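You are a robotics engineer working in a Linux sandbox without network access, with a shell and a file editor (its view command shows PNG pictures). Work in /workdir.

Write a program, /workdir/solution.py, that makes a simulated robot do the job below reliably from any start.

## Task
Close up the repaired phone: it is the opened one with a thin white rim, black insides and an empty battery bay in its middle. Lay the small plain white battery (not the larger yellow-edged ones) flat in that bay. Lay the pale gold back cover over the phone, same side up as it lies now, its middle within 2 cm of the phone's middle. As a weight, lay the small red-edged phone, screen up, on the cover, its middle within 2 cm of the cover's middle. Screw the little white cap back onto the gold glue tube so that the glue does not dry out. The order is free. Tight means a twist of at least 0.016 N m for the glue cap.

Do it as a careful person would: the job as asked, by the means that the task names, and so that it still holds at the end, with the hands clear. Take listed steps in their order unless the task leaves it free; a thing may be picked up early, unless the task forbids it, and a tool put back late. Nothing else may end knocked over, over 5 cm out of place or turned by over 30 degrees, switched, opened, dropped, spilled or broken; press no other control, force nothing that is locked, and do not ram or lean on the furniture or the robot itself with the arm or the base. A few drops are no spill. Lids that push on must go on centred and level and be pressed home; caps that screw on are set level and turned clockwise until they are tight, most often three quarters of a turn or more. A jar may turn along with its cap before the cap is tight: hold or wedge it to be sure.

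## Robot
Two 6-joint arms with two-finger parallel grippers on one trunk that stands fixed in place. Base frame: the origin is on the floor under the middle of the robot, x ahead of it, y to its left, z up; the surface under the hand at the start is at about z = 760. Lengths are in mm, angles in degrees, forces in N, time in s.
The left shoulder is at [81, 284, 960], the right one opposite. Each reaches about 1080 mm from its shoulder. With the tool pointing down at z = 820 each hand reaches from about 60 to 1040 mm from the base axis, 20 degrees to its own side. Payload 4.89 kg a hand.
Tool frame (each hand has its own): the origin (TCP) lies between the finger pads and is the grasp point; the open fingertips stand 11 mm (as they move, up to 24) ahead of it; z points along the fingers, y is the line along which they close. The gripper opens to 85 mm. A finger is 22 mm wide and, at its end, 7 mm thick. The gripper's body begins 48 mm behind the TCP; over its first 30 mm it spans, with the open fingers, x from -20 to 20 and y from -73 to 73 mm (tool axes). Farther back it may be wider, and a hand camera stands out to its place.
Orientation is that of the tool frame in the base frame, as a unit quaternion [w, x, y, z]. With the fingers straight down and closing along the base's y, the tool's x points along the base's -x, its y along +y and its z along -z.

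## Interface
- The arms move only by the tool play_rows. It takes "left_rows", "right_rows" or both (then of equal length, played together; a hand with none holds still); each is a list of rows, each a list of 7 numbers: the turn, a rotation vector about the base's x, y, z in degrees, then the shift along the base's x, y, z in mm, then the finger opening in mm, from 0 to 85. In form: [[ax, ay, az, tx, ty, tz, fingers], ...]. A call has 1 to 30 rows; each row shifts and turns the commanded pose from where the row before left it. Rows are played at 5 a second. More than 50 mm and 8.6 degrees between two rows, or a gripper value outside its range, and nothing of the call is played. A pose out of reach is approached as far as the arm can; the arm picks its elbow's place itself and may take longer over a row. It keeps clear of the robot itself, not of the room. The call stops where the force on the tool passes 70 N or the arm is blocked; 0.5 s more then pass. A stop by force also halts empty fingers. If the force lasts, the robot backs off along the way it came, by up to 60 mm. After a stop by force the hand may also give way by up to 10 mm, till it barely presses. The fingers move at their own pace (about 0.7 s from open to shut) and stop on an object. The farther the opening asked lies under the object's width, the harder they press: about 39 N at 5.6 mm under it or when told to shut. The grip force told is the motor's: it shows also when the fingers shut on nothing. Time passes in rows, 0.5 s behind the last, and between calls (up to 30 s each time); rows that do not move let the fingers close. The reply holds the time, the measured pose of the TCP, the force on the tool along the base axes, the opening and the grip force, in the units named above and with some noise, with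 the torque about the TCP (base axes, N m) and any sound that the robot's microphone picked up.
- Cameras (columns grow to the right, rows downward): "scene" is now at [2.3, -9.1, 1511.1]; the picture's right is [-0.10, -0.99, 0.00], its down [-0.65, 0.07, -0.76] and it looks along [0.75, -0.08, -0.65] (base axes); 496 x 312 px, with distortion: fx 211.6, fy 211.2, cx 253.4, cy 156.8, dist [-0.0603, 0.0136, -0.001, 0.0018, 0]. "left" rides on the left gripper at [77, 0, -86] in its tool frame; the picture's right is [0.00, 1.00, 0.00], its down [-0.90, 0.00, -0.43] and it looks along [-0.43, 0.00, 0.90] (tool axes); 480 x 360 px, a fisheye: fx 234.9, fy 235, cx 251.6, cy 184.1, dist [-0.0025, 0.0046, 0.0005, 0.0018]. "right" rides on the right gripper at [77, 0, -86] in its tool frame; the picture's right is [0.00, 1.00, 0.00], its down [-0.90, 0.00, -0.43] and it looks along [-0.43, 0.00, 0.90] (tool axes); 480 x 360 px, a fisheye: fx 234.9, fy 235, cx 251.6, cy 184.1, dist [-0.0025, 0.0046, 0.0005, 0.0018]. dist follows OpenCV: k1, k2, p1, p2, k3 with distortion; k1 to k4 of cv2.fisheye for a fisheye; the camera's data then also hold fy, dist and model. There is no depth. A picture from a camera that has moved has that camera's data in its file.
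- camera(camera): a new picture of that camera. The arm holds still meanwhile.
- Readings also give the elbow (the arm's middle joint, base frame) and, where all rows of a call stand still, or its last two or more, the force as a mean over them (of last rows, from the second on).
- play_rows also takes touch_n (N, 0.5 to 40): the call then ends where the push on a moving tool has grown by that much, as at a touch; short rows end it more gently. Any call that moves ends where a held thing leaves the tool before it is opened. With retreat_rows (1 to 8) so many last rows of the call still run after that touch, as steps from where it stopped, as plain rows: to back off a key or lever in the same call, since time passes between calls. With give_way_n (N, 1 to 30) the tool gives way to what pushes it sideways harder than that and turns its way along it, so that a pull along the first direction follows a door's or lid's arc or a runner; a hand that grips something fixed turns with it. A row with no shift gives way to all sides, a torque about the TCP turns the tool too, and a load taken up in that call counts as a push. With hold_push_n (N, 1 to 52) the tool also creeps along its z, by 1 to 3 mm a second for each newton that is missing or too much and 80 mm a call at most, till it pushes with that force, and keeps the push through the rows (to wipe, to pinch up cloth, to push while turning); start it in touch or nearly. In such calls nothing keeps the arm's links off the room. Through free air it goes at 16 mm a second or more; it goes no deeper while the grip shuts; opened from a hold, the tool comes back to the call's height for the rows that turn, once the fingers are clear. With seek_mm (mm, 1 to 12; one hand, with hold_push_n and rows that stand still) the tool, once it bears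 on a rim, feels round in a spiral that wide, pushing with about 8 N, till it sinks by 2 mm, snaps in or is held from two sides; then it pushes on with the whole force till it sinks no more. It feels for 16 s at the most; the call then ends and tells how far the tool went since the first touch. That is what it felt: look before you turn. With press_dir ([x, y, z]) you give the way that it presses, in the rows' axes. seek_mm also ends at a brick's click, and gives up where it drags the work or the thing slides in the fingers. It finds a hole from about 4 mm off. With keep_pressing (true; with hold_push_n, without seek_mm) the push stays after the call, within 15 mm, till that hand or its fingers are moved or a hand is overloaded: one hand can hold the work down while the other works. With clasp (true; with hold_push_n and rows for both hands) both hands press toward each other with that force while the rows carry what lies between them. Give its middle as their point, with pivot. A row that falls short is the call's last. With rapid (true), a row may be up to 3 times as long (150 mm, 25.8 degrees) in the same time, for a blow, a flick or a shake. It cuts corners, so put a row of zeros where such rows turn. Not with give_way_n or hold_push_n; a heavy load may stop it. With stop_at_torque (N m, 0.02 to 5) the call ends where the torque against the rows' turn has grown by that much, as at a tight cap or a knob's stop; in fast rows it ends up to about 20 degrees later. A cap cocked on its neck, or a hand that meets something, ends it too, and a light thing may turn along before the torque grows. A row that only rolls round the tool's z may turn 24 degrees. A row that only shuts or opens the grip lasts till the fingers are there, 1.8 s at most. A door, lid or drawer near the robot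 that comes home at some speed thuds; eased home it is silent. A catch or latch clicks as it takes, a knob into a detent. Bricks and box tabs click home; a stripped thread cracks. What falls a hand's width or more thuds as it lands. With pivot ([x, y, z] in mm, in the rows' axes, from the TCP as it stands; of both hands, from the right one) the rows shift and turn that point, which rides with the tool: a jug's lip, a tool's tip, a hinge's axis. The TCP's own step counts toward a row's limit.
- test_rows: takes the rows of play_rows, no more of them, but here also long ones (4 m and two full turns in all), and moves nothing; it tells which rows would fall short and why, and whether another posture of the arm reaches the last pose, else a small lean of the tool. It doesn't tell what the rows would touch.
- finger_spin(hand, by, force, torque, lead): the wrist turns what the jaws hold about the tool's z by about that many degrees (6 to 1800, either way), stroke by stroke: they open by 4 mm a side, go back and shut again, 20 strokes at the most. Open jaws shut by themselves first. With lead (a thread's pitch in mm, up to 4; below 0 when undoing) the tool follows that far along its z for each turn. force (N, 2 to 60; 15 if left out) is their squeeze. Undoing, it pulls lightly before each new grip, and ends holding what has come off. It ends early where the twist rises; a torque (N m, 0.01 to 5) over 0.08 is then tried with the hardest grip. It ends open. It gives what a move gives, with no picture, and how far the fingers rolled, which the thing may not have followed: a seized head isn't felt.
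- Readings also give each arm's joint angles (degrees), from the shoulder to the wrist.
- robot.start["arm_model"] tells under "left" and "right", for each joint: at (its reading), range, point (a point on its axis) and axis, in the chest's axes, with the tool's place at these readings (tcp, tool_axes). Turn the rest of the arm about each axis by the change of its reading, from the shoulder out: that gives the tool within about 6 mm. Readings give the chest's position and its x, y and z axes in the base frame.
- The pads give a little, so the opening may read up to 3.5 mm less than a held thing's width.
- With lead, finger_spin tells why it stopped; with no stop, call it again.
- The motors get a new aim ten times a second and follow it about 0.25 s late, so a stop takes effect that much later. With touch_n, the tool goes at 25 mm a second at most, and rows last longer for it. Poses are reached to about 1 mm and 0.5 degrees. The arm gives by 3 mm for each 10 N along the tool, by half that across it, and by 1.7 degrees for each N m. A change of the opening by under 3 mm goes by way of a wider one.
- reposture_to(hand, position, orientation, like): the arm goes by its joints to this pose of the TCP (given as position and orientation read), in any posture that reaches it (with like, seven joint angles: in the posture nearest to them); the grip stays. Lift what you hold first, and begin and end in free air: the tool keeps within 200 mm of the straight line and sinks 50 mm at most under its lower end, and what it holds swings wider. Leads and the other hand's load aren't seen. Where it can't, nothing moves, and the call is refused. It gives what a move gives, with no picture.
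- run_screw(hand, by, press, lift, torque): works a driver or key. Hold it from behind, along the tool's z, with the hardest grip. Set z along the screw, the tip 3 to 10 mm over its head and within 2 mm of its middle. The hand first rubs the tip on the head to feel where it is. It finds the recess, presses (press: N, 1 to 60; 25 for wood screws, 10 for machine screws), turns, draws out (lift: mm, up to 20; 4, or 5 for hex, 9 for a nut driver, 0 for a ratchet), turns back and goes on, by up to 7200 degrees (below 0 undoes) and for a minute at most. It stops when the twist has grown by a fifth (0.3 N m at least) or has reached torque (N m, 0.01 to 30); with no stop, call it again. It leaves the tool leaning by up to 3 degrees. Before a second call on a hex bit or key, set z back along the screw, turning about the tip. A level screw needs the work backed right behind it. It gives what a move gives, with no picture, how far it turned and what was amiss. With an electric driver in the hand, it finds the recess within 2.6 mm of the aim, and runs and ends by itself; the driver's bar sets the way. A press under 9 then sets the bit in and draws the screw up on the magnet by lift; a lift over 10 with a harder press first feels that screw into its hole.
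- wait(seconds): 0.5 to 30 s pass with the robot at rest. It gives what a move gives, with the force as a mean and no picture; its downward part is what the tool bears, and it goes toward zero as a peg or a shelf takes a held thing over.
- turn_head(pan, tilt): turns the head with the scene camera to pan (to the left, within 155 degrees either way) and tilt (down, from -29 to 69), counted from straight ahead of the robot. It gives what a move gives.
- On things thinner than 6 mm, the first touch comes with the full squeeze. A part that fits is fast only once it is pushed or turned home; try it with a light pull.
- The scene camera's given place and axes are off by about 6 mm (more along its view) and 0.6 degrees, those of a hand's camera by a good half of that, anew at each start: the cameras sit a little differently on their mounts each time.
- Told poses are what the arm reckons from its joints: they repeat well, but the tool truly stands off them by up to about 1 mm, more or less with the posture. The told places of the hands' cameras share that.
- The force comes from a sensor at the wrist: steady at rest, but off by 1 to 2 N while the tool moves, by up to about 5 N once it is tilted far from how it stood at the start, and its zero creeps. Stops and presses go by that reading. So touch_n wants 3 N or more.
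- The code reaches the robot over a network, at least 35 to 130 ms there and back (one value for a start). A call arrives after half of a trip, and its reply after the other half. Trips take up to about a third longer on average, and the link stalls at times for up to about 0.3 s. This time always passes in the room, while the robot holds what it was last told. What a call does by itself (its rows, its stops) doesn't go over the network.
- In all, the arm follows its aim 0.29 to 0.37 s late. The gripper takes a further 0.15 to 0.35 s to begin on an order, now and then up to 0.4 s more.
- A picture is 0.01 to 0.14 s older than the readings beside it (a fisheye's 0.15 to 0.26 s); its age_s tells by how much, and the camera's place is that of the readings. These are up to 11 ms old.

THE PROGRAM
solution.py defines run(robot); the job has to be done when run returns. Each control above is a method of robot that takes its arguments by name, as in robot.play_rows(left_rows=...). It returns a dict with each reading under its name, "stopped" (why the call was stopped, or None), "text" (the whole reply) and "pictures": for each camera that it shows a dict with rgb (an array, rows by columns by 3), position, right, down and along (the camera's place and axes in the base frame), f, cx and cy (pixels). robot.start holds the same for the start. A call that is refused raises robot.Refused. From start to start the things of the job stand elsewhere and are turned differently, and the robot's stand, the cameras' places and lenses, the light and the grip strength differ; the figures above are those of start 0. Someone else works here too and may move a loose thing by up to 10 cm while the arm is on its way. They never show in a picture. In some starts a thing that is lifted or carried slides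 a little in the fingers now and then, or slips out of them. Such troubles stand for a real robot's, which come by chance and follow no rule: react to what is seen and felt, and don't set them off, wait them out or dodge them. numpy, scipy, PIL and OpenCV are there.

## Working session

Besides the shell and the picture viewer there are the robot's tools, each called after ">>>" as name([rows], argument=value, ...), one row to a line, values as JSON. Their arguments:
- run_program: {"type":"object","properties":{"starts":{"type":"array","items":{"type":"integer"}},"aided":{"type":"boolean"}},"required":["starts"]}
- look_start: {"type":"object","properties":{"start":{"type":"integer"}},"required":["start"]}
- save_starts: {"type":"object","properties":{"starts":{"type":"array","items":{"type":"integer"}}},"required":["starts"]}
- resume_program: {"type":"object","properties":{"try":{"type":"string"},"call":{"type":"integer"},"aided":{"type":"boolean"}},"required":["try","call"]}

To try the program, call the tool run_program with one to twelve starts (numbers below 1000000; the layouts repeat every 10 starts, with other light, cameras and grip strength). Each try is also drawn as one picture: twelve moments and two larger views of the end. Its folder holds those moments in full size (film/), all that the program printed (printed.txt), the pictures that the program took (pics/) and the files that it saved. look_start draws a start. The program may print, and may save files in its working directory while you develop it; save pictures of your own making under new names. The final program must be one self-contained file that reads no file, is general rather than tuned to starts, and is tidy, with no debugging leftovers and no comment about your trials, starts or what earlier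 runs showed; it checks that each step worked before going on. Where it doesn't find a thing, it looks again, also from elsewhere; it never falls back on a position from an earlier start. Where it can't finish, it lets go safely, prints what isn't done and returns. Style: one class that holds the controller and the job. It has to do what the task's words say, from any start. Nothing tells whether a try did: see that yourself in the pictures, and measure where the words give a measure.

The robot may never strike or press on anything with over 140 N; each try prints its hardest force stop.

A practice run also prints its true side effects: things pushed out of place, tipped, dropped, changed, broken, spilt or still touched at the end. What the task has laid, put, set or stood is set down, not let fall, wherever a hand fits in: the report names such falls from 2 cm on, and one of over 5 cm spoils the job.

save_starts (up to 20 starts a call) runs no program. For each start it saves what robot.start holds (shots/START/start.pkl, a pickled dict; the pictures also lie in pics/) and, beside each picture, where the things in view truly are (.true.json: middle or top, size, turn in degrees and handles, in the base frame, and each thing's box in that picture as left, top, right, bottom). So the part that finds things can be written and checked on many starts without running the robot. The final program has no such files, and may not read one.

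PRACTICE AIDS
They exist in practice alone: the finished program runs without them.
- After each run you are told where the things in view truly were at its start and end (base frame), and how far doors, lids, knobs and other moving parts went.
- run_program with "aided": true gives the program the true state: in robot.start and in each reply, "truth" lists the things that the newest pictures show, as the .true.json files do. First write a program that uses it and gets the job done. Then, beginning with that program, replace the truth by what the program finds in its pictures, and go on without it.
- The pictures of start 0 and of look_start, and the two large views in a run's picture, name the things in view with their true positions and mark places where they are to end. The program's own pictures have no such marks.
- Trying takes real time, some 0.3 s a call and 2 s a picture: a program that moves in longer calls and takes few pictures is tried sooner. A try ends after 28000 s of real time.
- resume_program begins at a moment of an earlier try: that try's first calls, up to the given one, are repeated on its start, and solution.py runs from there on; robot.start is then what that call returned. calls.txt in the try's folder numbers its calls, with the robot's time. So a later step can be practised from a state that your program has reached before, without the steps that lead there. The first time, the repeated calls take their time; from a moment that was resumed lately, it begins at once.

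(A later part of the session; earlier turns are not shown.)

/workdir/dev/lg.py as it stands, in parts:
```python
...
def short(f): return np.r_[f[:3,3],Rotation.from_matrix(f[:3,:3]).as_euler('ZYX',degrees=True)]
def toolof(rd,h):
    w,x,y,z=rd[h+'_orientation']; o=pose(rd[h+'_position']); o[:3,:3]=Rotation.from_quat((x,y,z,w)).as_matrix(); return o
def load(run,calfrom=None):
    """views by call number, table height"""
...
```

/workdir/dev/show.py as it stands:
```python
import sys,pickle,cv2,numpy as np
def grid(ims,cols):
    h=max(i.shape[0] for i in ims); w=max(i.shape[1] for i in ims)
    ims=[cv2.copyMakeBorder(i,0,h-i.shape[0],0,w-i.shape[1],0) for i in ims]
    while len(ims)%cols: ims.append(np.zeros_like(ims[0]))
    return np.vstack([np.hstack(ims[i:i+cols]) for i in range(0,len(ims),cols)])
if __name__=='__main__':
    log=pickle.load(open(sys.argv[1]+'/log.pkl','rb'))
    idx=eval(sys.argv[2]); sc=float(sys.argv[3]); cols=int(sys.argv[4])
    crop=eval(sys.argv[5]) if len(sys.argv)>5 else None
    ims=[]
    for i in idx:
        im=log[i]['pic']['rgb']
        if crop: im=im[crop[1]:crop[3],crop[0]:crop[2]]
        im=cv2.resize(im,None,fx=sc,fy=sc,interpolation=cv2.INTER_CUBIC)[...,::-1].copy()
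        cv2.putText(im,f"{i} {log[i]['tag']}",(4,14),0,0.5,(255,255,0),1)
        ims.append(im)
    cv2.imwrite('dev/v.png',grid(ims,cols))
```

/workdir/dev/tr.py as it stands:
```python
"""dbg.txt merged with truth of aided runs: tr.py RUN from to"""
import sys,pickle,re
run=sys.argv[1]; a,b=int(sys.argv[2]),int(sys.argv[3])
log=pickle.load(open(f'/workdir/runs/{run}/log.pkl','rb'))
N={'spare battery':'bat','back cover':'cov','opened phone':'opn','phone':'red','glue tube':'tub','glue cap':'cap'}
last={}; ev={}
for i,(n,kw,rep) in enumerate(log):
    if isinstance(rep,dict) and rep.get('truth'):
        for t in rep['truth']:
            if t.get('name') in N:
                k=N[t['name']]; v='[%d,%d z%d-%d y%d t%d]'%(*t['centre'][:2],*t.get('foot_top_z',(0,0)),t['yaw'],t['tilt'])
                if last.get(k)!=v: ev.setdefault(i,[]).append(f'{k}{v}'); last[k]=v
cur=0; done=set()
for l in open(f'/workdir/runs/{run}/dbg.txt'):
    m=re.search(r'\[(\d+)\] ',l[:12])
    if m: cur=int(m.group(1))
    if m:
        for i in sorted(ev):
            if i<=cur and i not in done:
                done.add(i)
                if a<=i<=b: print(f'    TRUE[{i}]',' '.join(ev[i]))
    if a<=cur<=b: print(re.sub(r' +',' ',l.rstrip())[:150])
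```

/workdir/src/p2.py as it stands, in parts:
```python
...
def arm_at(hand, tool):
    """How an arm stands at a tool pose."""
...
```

View /workdir/dev/v.png

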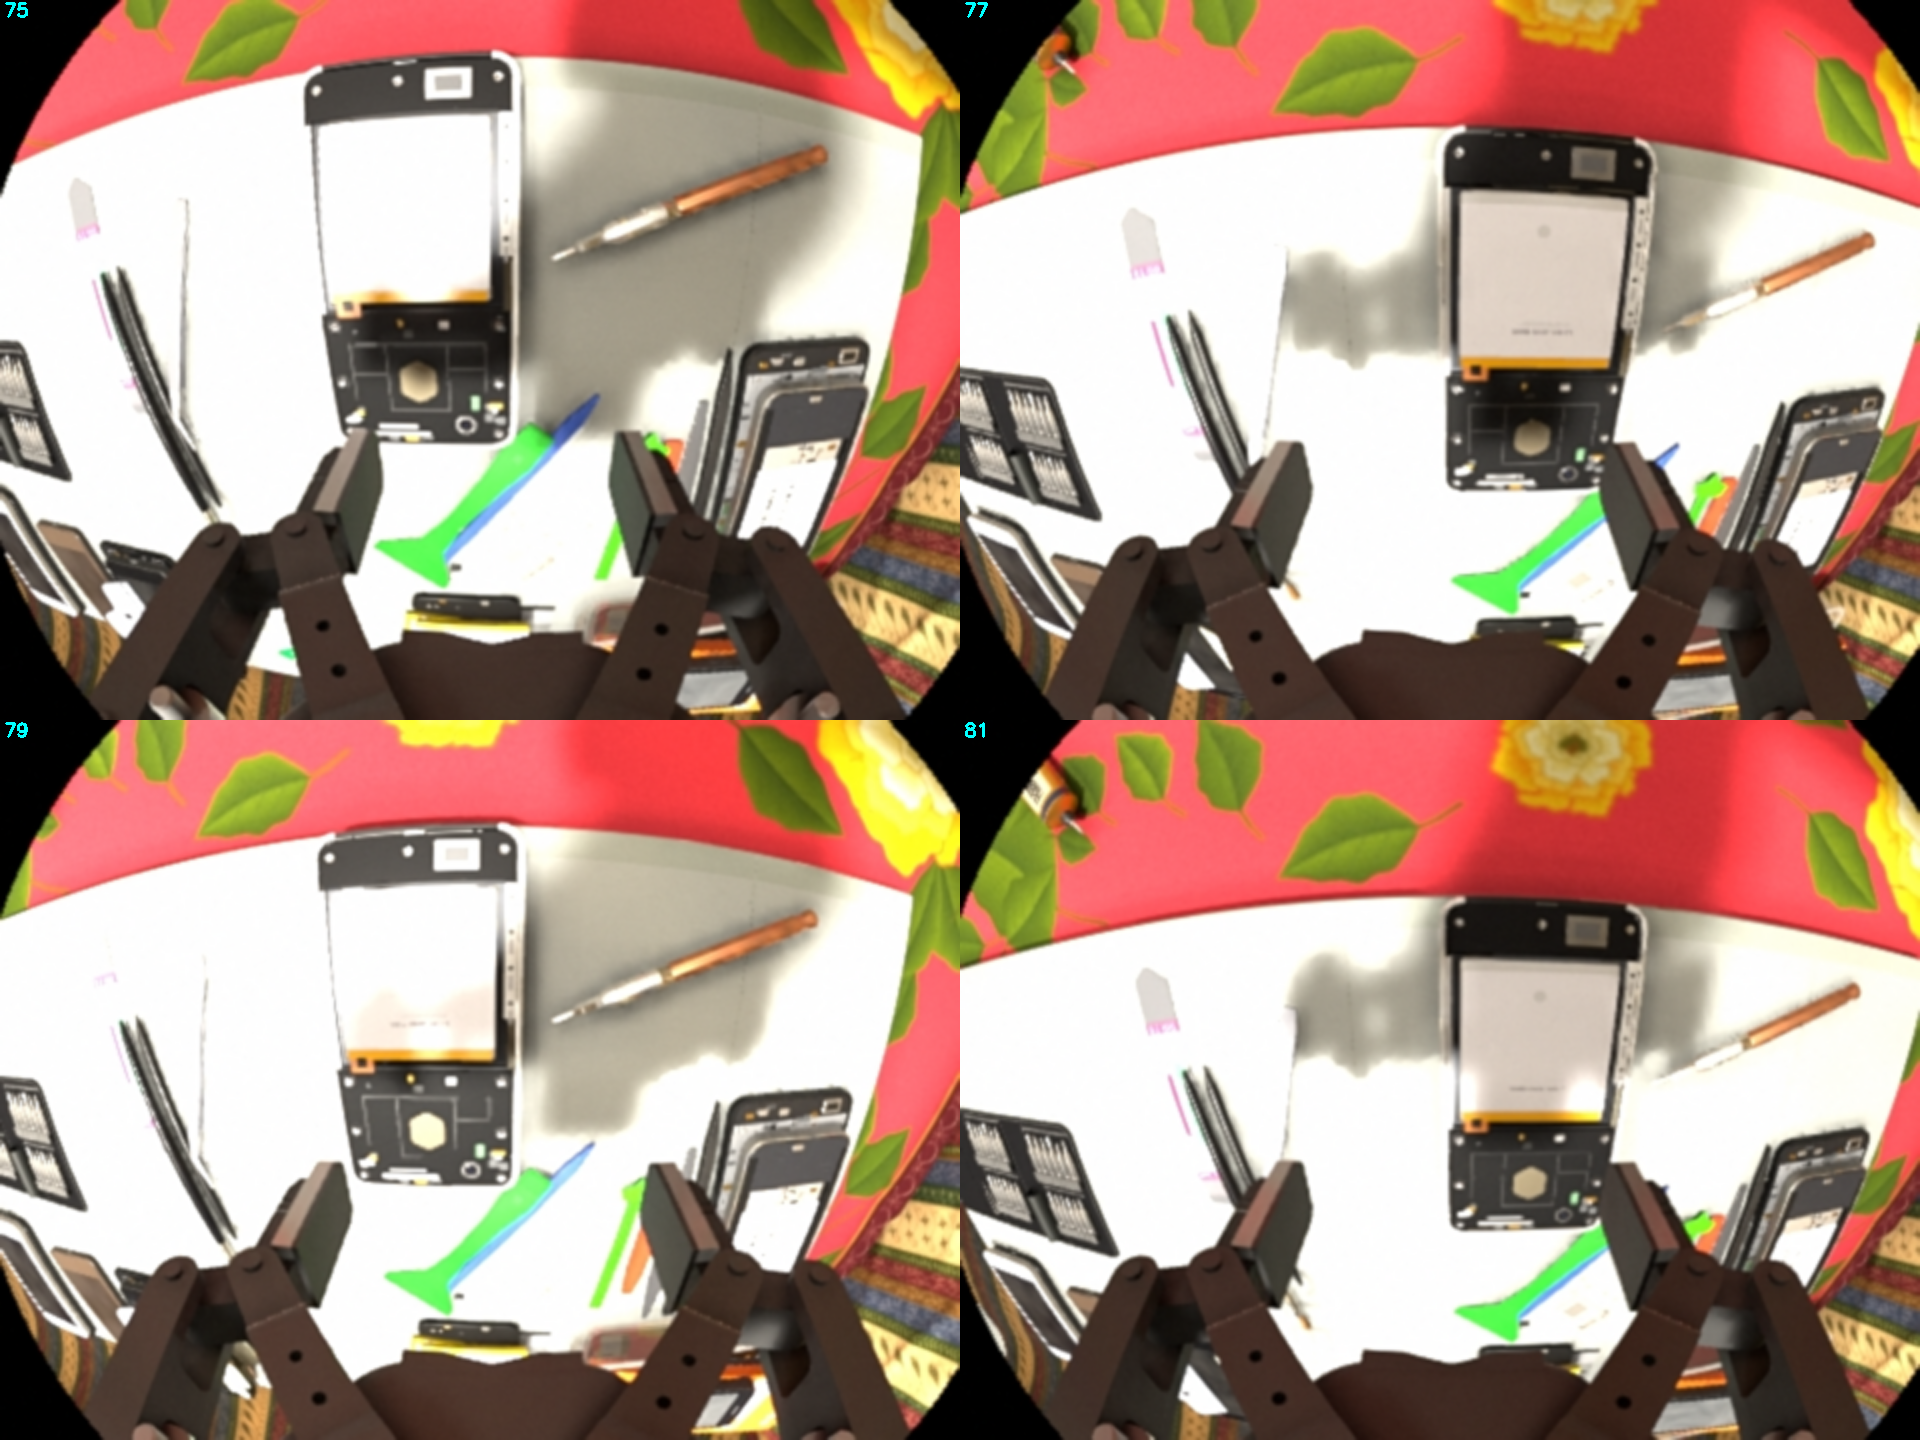

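```bash
cd /workdir
python3 dev/tr.py 015_start34 100 150 | head -40; python3 dev/tr.py 015_start32 180 215 | head -30
```

```text
[106] lower 24.0 True z=770.6 tips=759.9 F=[0.4, 0.5, 1.5]
 about back cover met 0.93 d=[-0.2 0.3 -0.3 0. 0.2 -0. ]
[114] picked back cover left [ -0. 0. 16. 180. 0. 180.] open 72.9 F 25.6 tool [ 427.5 101.1 775.9 -180. 0. -179.8]
 about back cover met 0.88 d=[ 0.1 0. -0.3 -0. 0.1 -0.1]
 fit in lay opened phone met 0.67 d=[ 0.5 -0.2 0. -0.1 -0. 0. ]
    TRUE[115] cov[823,182 z794-801 y-90 t0]
    TRUE[117] cov[823,127 z789-796 y-90 t0]
    TRUE[118] bat[808,126 z776-780 y-90 t0] cov[823,127 z780-786 y-90 t0]
[118] lower 19.0 True z=795.7 tips=780.5 F=[0.3, 0.6, 1.0]
    TRUE[119] bat[808,126 z775-780 y-90 t0]
[120] set down goal [824. 127.1 779.2 0.1 0. 0. ]
 recognise back cover 0.64 [823.8 127. 778. 0.3 -0.2 -0.9]
 recognise red phone 0.87 [616.3 61.3 759.3 0.1 0. 0. ]
[131] lower 25.9 True z=773.4 tips=760.1 F=[-0.2, 0.8, 1.4]
 about red phone met 1.00 d=[-0.1 0.4 -0.1 0. -0.1 0. ]
    TRUE[134] red[615,61 z760-771 y-90 t0]
[134] picked red phone left [ -4. 0. 20.2 180. 0. 180. ] open 62.1 F 25.7 tool [ 612.3 61.3 780.7 -179.9 -0.2 179.8]
 about red phone met 0.84 d=[ 0.2 -0.1 -0.2 0.2 0.3 0. ]
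 fit in lay back cover met 0.96 d=[ 0.6 0.3 0. 0.1 0. -0. ]
    TRUE[135] red[823,126 z793-804 y-89 t0]
    TRUE[137] red[823,128 z789-800 y-90 t0]
    TRUE[138] red[823,127 z789-800 y-90 t0]
    TRUE[139] bat[808,126 z776-780 y-90 t0] red[823,127 z783-794 y-90 t0]
[139] lower 19.0 True z=804.1 tips=785.9 F=[0.3, 0.8, 1.2]
    TRUE[140] bat[808,126 z775-780 y-90 t0] cov[824,126 z779-786 y-90 t1] red[823,127 z781-792 y-90 t1]
[141] set down goal [824.4 127.2 779. 0.4 0. 0. ]
 recognise back cover 0.09 [771.5 212. 760.1 112.6 0. 0. ]
 recognise back cover 0.24 [784.7 52.1 771.7 -90.1 0. 7.3]
 recognise back cover 0.30 [1071.2 -183.8 769.4 175.7 1.4 7.6]
 recognise opened phone 0.45 [822.1 125.9 776. 0.1 -0.7 -0.5]
 recognise opened phone 0.56 [825.4 127.5 773. 0.3 2.6 -0.7]
 recognise battery 0.16 [767. 230.8 760.1 24.9 0. 0. ]
 recognise battery 0.20 [777.2 210.7 762.8 38.7 4. 19.2]
 recognise battery 0.26 [ 774.8 -318.4 762.3 -125. 14.7 4.3]
 recognise battery 0.19 [ 771.2 -321.3 760.2 -125.8 0. 0. ]
 recognise battery 0.56 [1068.6 144.1 784.7 -1.1 0.5 0.6]
 recognise battery 0.26 [ 986.8 -326. 757.6 -80. 9.1 17.5]
 recognise battery 0.29 [ 981. -314.4 785.2 -90.4 -5. -7.1]
 recognise opened phone 0.44 [822.1 125.8 775.9 -0.2 -0.4 -0.9]
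 recognise opened phone 0.75 [823.8 123.5 772.1 0.1 0. 0. ]
[180] pick TROUBLE the fingers cannot get down beside the battery
 recognise opened phone 0.83 [924.1 135. 771.6 -1.2 0. 0. ]
 recognise battery 0.97 [901.5 137.5 776.8 -1.4 2.1 -1.1]
[195] lower 24.3 True z=792.4 tips=779.8 F=[-0.5, -0.3, 0.5]
 about battery met 0.93 d=[ 1.1 -0.2 -0.4 0. -0. 0.2]
    TRUE[201] bat[910,137 z775-780 y-91 t1]
    TRUE[202] bat[910,137 z775-780 y-91 t0]
[202] pick TROUBLE the fingers missed the battery
 recognise opened phone 0.19 [970.3 181.3 771.9 -94.6 0. 0. ]
 recognise opened phone 0.22 [931.7 109.1 772. 33. 0. 0. ]
 recognise opened phone 0.24 [ 977.9 179.9 770.6 -104.7 8.5 -16.4]
 recognise opened phone 0.26 [933.1 161.6 771.9 -39.3 0. 0. ]
 recognise opened phone 0.10 [402.9 177.2 772. -95.7 0. 0. ]
 recognise opened phone 0.12 [ 370.6 241.1 771.9 -106.1 0. 0. ]
 recognise opened phone 0.19 [378.8 85.7 765.6 -0.1 -6.2 0.1]
 recognise opened phone 0.24 [386.9 48.5 763.6 -2.2 9.1 -3.8]
 recognise opened phone 0.26 [975.1 182.2 770.8 -95.5 12.1 -14.2]
 recognise opened phone 0.30 [974.5 183. 770.4 -94.9 12.5 -15.8]
 recognise opened phone 0.31 [974.9 182.8 771. -95.4 13.1 -14. ]
 recognise opened phone 0.32 [974.2 183.1 770.7 -94.3 12.3 -17.5]
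 recognise opened phone 0.31 [974.8 183.1 770.4 -95.4 13.1 -15.3]
 recognise opened phone 0.30 [975.1 182.9 770.5 -95.5 12.7 -14.7]
 recognise opened phone 0.30 [974.4 183.4 770.7 -94.6 12.9 -16.8]
 recognise opened phone 0.31 [973.8 183.4 770.2 -94.1 12.2 -17.7]
 recognise opened phone 0.24 [932.9 161.6 771.9 -39.1 0. 0. ]
 recognise opened phone 0.23 [933.3 162.3 771.9 -39.8 0. 0. ]
 recognise opened phone 0.22 [934.3 163.4 771.9 -41.8 0. 0. ]
 recognise opened phone 0.34 [974. 183.4 770.7 -94. 12.2 -17.8]
 recognise opened phone 0.21 [419.8 175.6 772. -90.1 0. 0. ]
 recognise opened phone 0.16 [388. 210.9 772. 45. 0. 0. ]Exception ignored on flushing sys.stdout:
BrokenPipeError: [Errno 32] Broken pipe
```

```bash
cd /workdir; grep -nE "blocked|borders|LEANT" runs/015_start33/dbg.txt | cut -c1-170; cat > dev/t1.py <<'E'
from lg import *
log=pickle.load(open('/workdir/runs/015_start33/log.pkl','rb'))
for i,(n,kw,rep) in enumerate(log):
    if isinstance(rep,dict) and 'blocked' in (rep.get('stopped') or ''):
        j=i-1
        while 'left_position' not in log[j][2]: j-=1
        for k in (j,i):
            r=log[k][2]; t=toolof(r,'left'); a=arm_at('left',t)
            print(k,short(t),r['left_joint angles'],r['left_elbow'],'bulge',a.bulges[0],'spare %.0f'%a.spare, 'R',r['right_position'])
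        print(len(kw['left_rows']),np.sum(kw['left_rows'],0)[:6])
E
cd dev; python3 t1.py
```

```text
2:[13] borders [514.  540.  759.8  75. ] [360.  470.  759.8 180. ]
104:  LEANT ['the left forearm leant on something, up to 63 N']
105:  [433] t=688.0 play_rows: stopped in row 12 (left hand): the arm was blocked (forearm on something outside); the com 
106:[433] pick TROUBLE the left hand was stopped: stopped in row 12 (left hand): the arm was blocked (forearm on something outside); the commanded pose is now the measure
107:  LEANT ['the left forearm leant on something, up to 16 N']
146:  LEANT ['the left forearm leant on something, up to 63 N']
147:  [692] t=1079.6 play_rows: stopped in row 13 (left hand): the arm was blocked (forearm on something outside); the com 
148:[692] pick TROUBLE the left hand was stopped: stopped in row 13 (left hand): the arm was blocked (forearm on something outside); the commanded pose is now the measure
149:  LEANT ['the left forearm leant on something, up to 11 N']
153:  LEANT ['the left forearm leant on something, up to 75 N']
154:  [705] t=1097.3 play_rows: stopped in row 14 (left hand): the arm was blocked (forearm on something outside); the com 
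155:[705] pick TROUBLE the left hand was stopped: stopped in row 14 (left hand): the arm was blocked (forearm on something outside); the commanded pose is now the measure
431 [ 961.8  283.3  834.4 -120.    25.2  179.7] [6.1, 66.8, 0.0, 36.8, 114.2, 112.9, 64.0] [447.8, 371.0, 1126.9] bulge [ 827.   330.3 1035. ] spare 41 R [519.9, -399.9, 1020.8]
433 [ 951.1  277.7  831.4 -171.8    9.9  178.7] [1.3, 62.7, 0.0, 42.5, 114.7, 92.8, 9.4] [437.0, 405.1, 1154.9] bulge [ 815.1  395.8 1053.2] spare 56 R [519.7, -400.1, 1020.9]
28 [   9.9   31.3 -147.6  -22.7   11.2   -1.8]
690 [ 957.3  286.8  848.4 -100.3   25.1  179.9] [6.5, 74.0, 0.0, 17.9, 93.5, 115.0, 86.0] [465.1, 367.1, 1077.0] bulge [ 854.5  323.2 1064.7] spare 10 R [519.7, -400.2, 1020.6]
692 [ 944.1  281.6  841.3 -161.2    9.1  179.5] [1.2, 61.4, 0.0, 43.0, 112.8, 93.4, 19.8] [432.9, 405.2, 1162.9] bulge [ 812.2  396.5 1065.5] spare 57 R [520.0, -399.9, 1020.5]
30 [   2.1   29.9 -166.5  -31.     8.1  -15.8]
703 [ 953.8  285.5  854.2 -100.1   24.9  179.8] [6.5, 72.8, 0.0, 19.4, 93.7, 114.9, 86.1] [463.0, 367.1, 1086.0] bulge [ 852.   322.5 1071.2] spare 11 R [519.8, -399.8, 1020.6]
705 [ 937.7  263.7  843.1 -167.1    7.5 -180. ] [2.0, 61.2, 0.0, 42.7, 111.1, 91.9, 14.7] [432.1, 400.1, 1165.0] bulge [ 812.1  387.2 1070.4] spare 56 R [519.9, -399.8, 1020.6]
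30 [   1.5   29.6 -166.3  -26.8   -0.   -21.6]
```

```bash
cd /workdir; cat > dev/t1.py <<'E'
from lg import *
log=pickle.load(open('/workdir/runs/015_start33/log.pkl','rb'))
for i in (249,250,251):
    n,kw,rep=log[i]
    if n=='camera':
        for t in rep['truth']: print(t)
        break
E
cd dev; python3 t1.py | cut -c1-260; python3 lg.py 015_start33 'list(range(233,238))+list(range(250,262))' 1 3
```

```text
{'name': 'spare battery', 'centre': [806.0, 120.0, 778.0], 'size': [58.0, 69.0, 4.0], 'yaw': -90.0, 'tilt': 0, 'foot_top_z': [775.0, 780.0]}
{'name': 'battery bay', 'top': [803.0, 123.0, 776.0], 'size': [64.0, 68.0], 'yaw': -90.0}
{'name': 'back cover', 'centre': [762.0, 130.0, 786.0], 'size': [73.0, 140.0, 6.0], 'yaw': -89.0, 'tilt': 16, 'foot_top_z': [764.0, 809.0]}
{'name': 'opened phone', 'centre': [822.0, 125.0, 776.0], 'size': [75.0, 148.0, 7.0], 'yaw': -90.0, 'tilt': 0, 'foot_top_z': [772.0, 779.0]}
{'name': 'phone', 'centre': [704.0, 128.0, 777.0], 'size': [62.0, 114.0, 10.0], 'yaw': -90.0, 'tilt': 12, 'foot_top_z': [760.0, 794.0]}
{'name': 'glue tube', 'centre': [669.0, -103.0, 769.0], 'size': [28.0, 18.0, 93.0], 'yaw': -45.0, 'tilt': 90, 'foot_top_z': [760.0, 778.0]}
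{'name': 'speaker module', 'centre': [759.0, 124.0, 778.0], 'size': [69.0, 16.0, 2.0], 'yaw': -90.0, 'tilt': 0, 'foot_top_z': [777.0, 779.0]}
{'name': 'screwdriver', 'centre': [799.0, 225.0, 775.0], 'size': [7.0, 8.0, 108.0], 'yaw': -155.0, 'tilt': 90, 'foot_top_z': [770.0, 781.0]}
{'name': 'swivel cap', 'centre': [774.0, 279.0, 775.0], 'moves': 'turns', 'axis': [-0.42, 0.91, 0.0], 'pivot': [775.0, 277.0, 775.0], 'now': 0.0, 'shut_open': [0.0, 360.0]}
{'name': 'board cover', 'centre': [867.0, 125.0, 778.0], 'size': [69.0, 54.0, 1.0], 'yaw': -90.0, 'tilt': 0, 'foot_top_z': [777.0, 779.0]}
{'name': 'tweezer leg', 'centre': [839.0, 17.0, 776.0], 'moves': 'turns', 'axis': [0.27, 0.96, 0.0], 'pivot': [790.0, 31.0, 773.0], 'now': -0.0, 'shut_open': [0.0, 3.0]}
{'name': 'tweezers', 'centre': [848.0, 18.0, 772.0], 'size': [15.0, 118.0, 1.0], 'yaw': -106.0, 'tilt': 0, 'foot_top_z': [772.0, 773.0]}
{'name': 'opening strip', 'centre': [829.0, -31.0, 772.0], 'size': [19.0, 124.0, 1.0], 'yaw': -85.0, 'tilt': 0, 'foot_top_z': [772.0, 773.0]}
{'name': 'pointed spudger', 'centre': [880.0, -3.0, 775.0], 'size': [5.0, 135.0, 6.0], 'yaw': -81.0, 'tilt': 30, 'foot_top_z': [771.0, 779.0]}
{'name': 'case opener', 'centre': [936.0, 143.0, 776.0], 'size': [45.0, 109.0, 2.0], 'yaw': -127.0, 'tilt': 6, 'foot_top_z': [772.0, 779.0]}
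{'name': 'nylon spudger', 'centre': [929.0, 256.0, 774.0], 'size': [7.0, 146.0, 4.0], 'yaw': -87.0, 'tilt': 0, 'foot_top_z': [772.0, 776.0]}
```

View /workdir/dev/v.png

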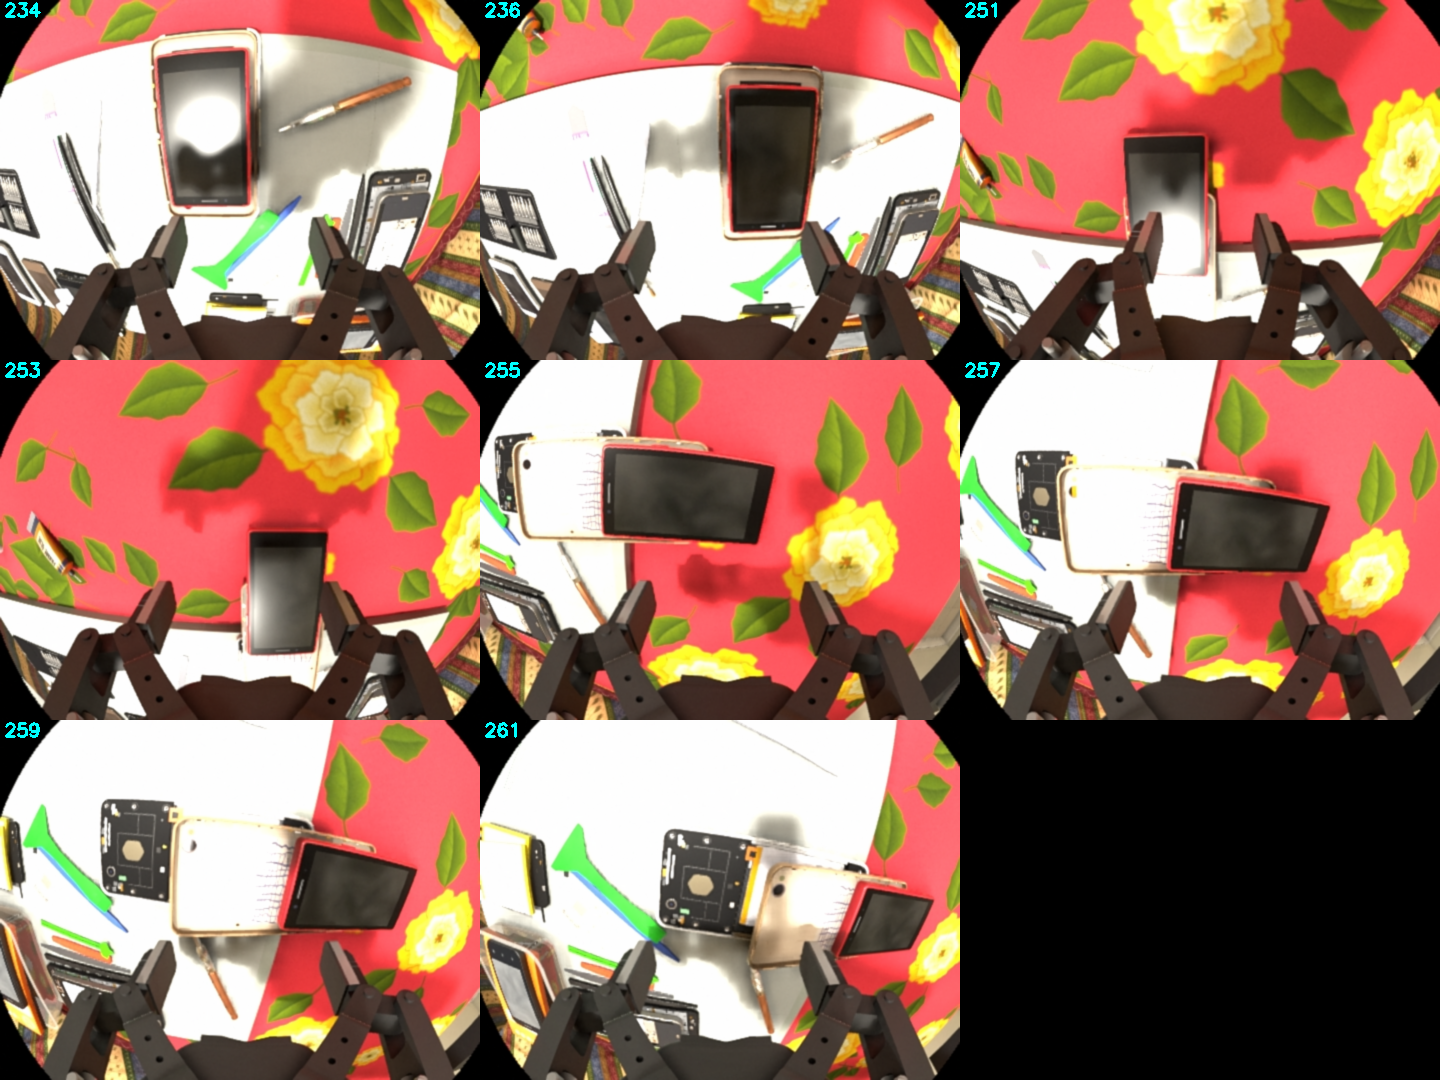

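```bash
cd /workdir; python3 dev/tr.py 015_start33 900 1460 | grep -vE "about|lower|fit in|share" | awk '/TRUE/{l=$0;next} {if(l!="")print l; l=""; print}' | cut -c1-135 | head -100
```

```text
    TRUE[1037] cov[761,130 z763-808 y-89 t16]
[1040] pick TROUBLE the battery is not where it was
 recognise glue tube 0.74 [ 669.4 -103.8 760.4 45.4 0. 0. ]
 recognise glue cap 0.90 [ 671.3 -229.9 758.2 17.8 0.2 -0.1]
    TRUE[1057] cap[670,-230 z760-782 y-92 t2]
[1057] picked glue cap right [ -0. 0. 31. 180. 0. 180.] open 9.7 F 21.7 tool [ 671.6 -230.2 791.3 -162.2 -0.4 179.8]
    TRUE[1067] tub[669,-103 z759-779 y-45 t90]
[1067] picked glue tube left [ 10. -0. 24.3 -0. 0. 180. ] open 22.4 F 18.8 tool [675. -97.2 785.7 45.3 0.1 179.8]
    TRUE[1072] tub[546,23 z802-895 y114 t1] cap[559,-281 z760-781 y-15 t0]
 [1072] t=1674.8 play_rows: stopped in row 15 (right hand): the held thing left the tool; the commanded pose is now th
[1073] find_neck TROUBLE the glue cap slipped out of the fingers
    TRUE[1080] tub[671,-102 z760-778 y-44 t90]
[1081] set down goal [ 669.4 -103.8 760.6 45.4 0. 0. ]
 recognise glue cap 0.85 [ 559.8 -281.2 759.4 -24. 0.2 -0.1]
 recognise glue tube 0.78 [ 671.7 -102.7 760.3 46.1 0. 0. ]
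 recognise glue cap 0.76 [ 560.1 -281.3 758.7 -24. 0.3 -0.4]
    TRUE[1108] cap[559,-280 z760-782 y-15 t3]
[1108] picked glue cap right [ -0. -0. 31. -150. 0. -180.] open 9.7 F 12.4 tool [ 560. -280.8 791.8 -173.7 -0.6 179.9]
    TRUE[1109] cap[557,-290 z756-773 y-6 t94]
 [1109] t=1747.0 play_rows: stopped in row 5 (right hand): the held thing left the tool; the commanded pose is now the
 recognise glue cap 0.62 [ 560.3 -280.1 764. 78.2 86.6 -180. ]
 recognise glue tube 0.82 [ 671.7 -102.8 760.3 45.9 0. 0. ]
 recognise glue cap 0.67 [ 560.4 -280.2 764. 78.6 86.6 180. ]
[1135] picked glue cap right [-18.7 0. 24.1 180. 38.4 180. ] open 9.2 F 10.4 tool [ 554.4 -304.7 783.2 78. -55.1 -179.3]
 recognise glue cap 0.82 [533.8 -18.6 766.3 -78.3 86.6 180. ]
 recognise glue cap 0.91 [ 531.9 -18.9 767.2 -83.7 86.6 -180. ]
 recognise glue tube 0.67 [ 671. -102.3 761.7 45.3 -3. 3.2]
 recognise glue cap 0.81 [532. -18.5 765.9 -83.6 86.6 180. ]
    TRUE[1163] cap[530,-8 z757-773 y9 t95]
[1163] picked glue cap left [-18.7 0. 24.1 180. 38.4 180. ] open 9.7 F 12.6 tool [528.6 6.2 783.3 -82.9 -54.7 179.7]
    TRUE[1168] cap[530,23 z760-781 y-17 t0]
[1169] set down goal [530. 25. 760.6 90. 0. 0. ]
 recognise glue tube 0.70 [ 670.8 -102.2 760.4 45.6 0. 0. ]
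 recognise glue cap 0.82 [529.9 23.1 760.7 17.5 0. 0. ]
    TRUE[1186] cap[530,23 z760-782 y-14 t3]
[1186] picked glue cap right [ -0. 0. 31. 180. 0. 180.] open 9.9 F 12.8 tool [ 529.4 22.8 791.4 -162.5 0. -180. ]
    TRUE[1195] tub[671,-102 z759-779 y-45 t90]
[1195] picked glue tube left [ 10. -0. 24.3 -0. 0. 180. ] open 22.4 F 18.8 tool [677.1 -95.8 785.7 45.2 -0. 179.5]
    TRUE[1204] tub[545,23 z795-889 y117 t1]
[1204] neck [544.2 24. 871.9]
    TRUE[1210] tub[546,23 z793-887 y88 t2] cap[545,24 z870-892 y-72 t2]
 [1210] t=1968.6 finger_spin: the twist at the wrist rose to the torque asked for 375.0
    TRUE[1211] tub[547,23 z793-887 y72 t3] cap[546,24 z870-892 y-85 t3]
 [1211] t=1981.3 finger_spin: the twist at the wrist rose to the torque asked for 6.0
 recognise glue tube 0.07 [ 646.8 116.6 774.5 -179.8 -8. 180. ]
 recognise glue tube 0.77 [ 595.6 39.4 774.4 -155.6 -8.1 167.2]
 recognise glue tube 0.57 [ 595.8 39.2 774. -155.2 -8.6 165.3]
    TRUE[1235] tub[593,42 z745-785 y-66 t81] cap[556,24 z763-780 y118 t81]
[1235] picked glue tube left [11.3 0. -8.8 0. -8. 0. ] open 20.9 F 11.3 tool [ 589. 32.6 792.7 -157.5 -0.5 165.6]
    TRUE[1236] tub[592,43 z747-784 y-65 t82] cap[556,25 z763-779 y118 t82]
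 [1236] t=2024.0 play_rows: stopped in row 3 (left hand): the held thing left the tool; the commanded pose is now the
 recognise glue tube 0.53 [ 594.3 43.9 771.2 -156.8 -5.2 170.1]
 recognise glue tube 0.47 [ 592.4 46.7 774.8 -161.6 -8. -180. ]
 recognise glue cap 0.45 [621.3 67. 760.6 18.1 0. 0. ]
 recognise glue cap 0.60 [633.4 51.5 769.3 -66. 86.6 180. ]
    TRUE[1280] tub[590,45 z745-785 y-69 t80] cap[552,32 z762-782 y116 t80]
[1280] pick TROUBLE the fingers missed the glue cap
 recognise glue tube 0.75 [ 590.7 47.9 773.7 -161. -7.8 -168.6]
    TRUE[1293] cap[552,32 z761-781 y114 t82]
[1293] picked glue tube left [11.3 0. -8.8 0. -8. 0. ] open 22.9 F 18.2 tool [ 581.9 46.7 790.4 -159.7 0.4 -168.5]
    TRUE[1296] tub[538,21 z803-896 y-60 t1] cap[537,21 z880-901 y143 t1]
[1302] neck [537. 22.1 880.7]
    TRUE[1308] tub[531,10 z800-897 y-107 t15] cap[536,19 z876-901 y101 t15]
 [1308] t=2151.4 play_rows: stopped in row 12 (left hand): the held thing left the tool; the commanded pose is now the
 recognise glue tube 0.53 [475.7 11.3 774.5 175.5 -8. 180. ]
 recognise glue tube 0.68 [474.9 11.6 774.6 174.6 -8. 180. ]
 recognise glue tube 0.70 [474.9 12.2 774.5 176.1 -8. 180. ]
    TRUE[1332] tub[473,11 z747-784 y-96 t82] cap[433,16 z761-781 y90 t82]
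[1332] picked glue tube left [11.3 0. -8.8 0. -8. 0. ] open 22.0 F 15.2 tool [466.2 11.9 784.9 175.8 -0.1 179.7]
    TRUE[1341] tub[545,21 z802-897 y-42 t3]
[1341] neck [541.3 24.8 874.7]
    TRUE[1348] tub[546,21 z800-896 y-36 t7] cap[541,23 z878-900 y164 t7]
 [1348] t=2239.3 finger_spin: the twist at the wrist rose to the torque asked for 9.0
 recognise glue tube 0.09 [607.7 58.9 774.7 177.3 -8. 180. ]
 recognise glue tube 0.73 [ 571.7 50.7 760.6 -157.1 0. 0. ]
 recognise glue tube 0.74 [ 571.7 50.8 760.4 -157.5 0. 0. ]
 recognise glue cap 0.38 [543.6 39. 760.6 35.9 0. 0. ]
 recognise glue cap 0.45 [ 614. 54.1 760. -72.2 86.6 -180. ]
 recognise glue cap 0.60 [ 612.1 60.1 760.6 -72.1 86.6 -179.9]
 recognise glue cap 0.64 [ 542.6 40.6 768.9 23.9 86.6 -180. ]
    TRUE[1397] tub[572,51 z760-778 y113 t90] cap[534,35 z761-777 y-67 t90]
[1397] picked glue cap left [-18.7 0. 24.1 180. 38.4 180. ] open 9.7 F 20.4 tool [ 520.3 28.7 784.8 23. -55.1 -179.3]
    TRUE[1398] tub[604,-40 z760-778 y134 t90] cap[574,-68 z761-777 y-46 t90]
 [1398] t=2335.5 play_rows: stopped in row 18 (left hand): the held thing left the tool; the commanded pose is now the
 recognise glue cap 0.52 [642. -22.7 758.3 -53.9 86.6 180. ]
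 recognise glue cap 0.79 [582.5 -61.3 770.5 47.7 86.6 180. ]
 recognise glue tube 0.53 [ 603.5 -39.2 768.2 -136.2 -5.2 -177.4]
 recognise glue tube 0.75 [ 604.3 -39.2 759.5 -136.1 -0.3 -0.8]
    TRUE[1425] cap[574,-69 z761-777 y-46 t90]
[1425] picked glue tube left [ 10. -0. 24.3 -0. 0. 180. ] open 22.4 F 18.8 tool [ 597.9 -46.7 785.8 -135.9 -0.4 179.4]
    TRUE[1428] tub[546,24 z801-895 y116 t2] cap[545,23 z878-900 y-44 t2]
[1434] neck [544.1 24.5 876.3]
    TRUE[1441] tub[547,23 z800-895 y102 t4] cap[545,24 z877-900 y-56 t4]
 [1441] t=2419.9 finger_spin: the twist at the wrist rose to the torque asked for 6.0
    TRUE[1450] tub[671,-104 z760-778 y-47 t90] cap[701,-76 z761-777 y133 t90]
[1451] set down goal [ 669.4 -103.8 760.6 45.4 0. 0. ]
 recognise glue tube 0.68 [ 670.2 -105.3 760.5 43.2 0. 0. ]
```

```bash
cd /workdir
grep -nE "recognise opened phone 0.[6-9]" runs/015_start32/dbg.txt runs/015_start34/dbg.txt | cut -c1-120 | head -30; grep -c . runs/015_start3*/dbg.txt
```

```text
runs/015_start32/dbg.txt:11:  recognise opened phone 0.83 [923.4 127.9 769.5  -0.2  -1.2  -0.1]
runs/015_start32/dbg.txt:18:  recognise opened phone 0.91 [923.5 127.5 771.6   0.1   0.    0. ]
runs/015_start32/dbg.txt:23:  recognise opened phone 0.83 [923.3 129.2 771.6  -0.    0.    0. ]
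runs/015_start32/dbg.txt:28:  recognise opened phone 0.89 [923.7 128.9 771.8   0.    0.    0. ]
runs/015_start32/dbg.txt:33:  recognise opened phone 0.81 [923.4 131.7 771.6   0.1   0.    0. ]
runs/015_start32/dbg.txt:38:  recognise opened phone 0.81 [923.9 135.1 771.6  -1.2   0.    0. ]
runs/015_start32/dbg.txt:43:  recognise opened phone 0.89 [924.4 134.7 771.6  -1.1   0.    0. ]
runs/015_start32/dbg.txt:48:  recognise opened phone 0.83 [924.1 135.  771.6  -1.2   0.    0. ]
runs/015_start32/dbg.txt:77:  recognise opened phone 0.68 [1011.2  132.9  771.6  178.8    0.     0. ]
runs/015_start32/dbg.txt:78:  recognise opened phone 0.76 [1011.3  132.8  771.6  178.9    0.     0. ]
runs/015_start34/dbg.txt:11:  recognise opened phone 0.75 [824.7 127.1 771.6   0.3   0.    0. ]
runs/015_start34/dbg.txt:20:  recognise opened phone 0.93 [823.5 127.3 771.7   0.3   0.    0. ]
runs/015_start34/dbg.txt:52:  recognise opened phone 0.75 [823.8 123.5 772.1   0.1   0.    0. ]
runs/015_start34/dbg.txt:68:  recognise opened phone 0.65 [824.3 127.5 773.2   0.3   1.8  -0.1]
runs/015_start34/dbg.txt:74:  recognise opened phone 0.61 [824.5 127.4 773.3   0.3   1.4  -0.6]
runs/015_start34/dbg.txt:100:  recognise opened phone 0.66 [824.6 127.3 773.1   0.3   1.5  -0.4]
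runs/015_start34/dbg.txt:107:  recognise opened phone 0.64 [824.3 127.2 773.3   0.2   1.8  -0.6]
runs/015_start34/dbg.txt:158:  recognise opened phone 0.62 [ 911.2 -201.1  765.6   87.    -1.     1. ]
runs/015_start32/dbg.txt:102
runs/015_start33/dbg.txt:327
runs/015_start34/dbg.txt:202
runs/015_start39/dbg.txt:83
```

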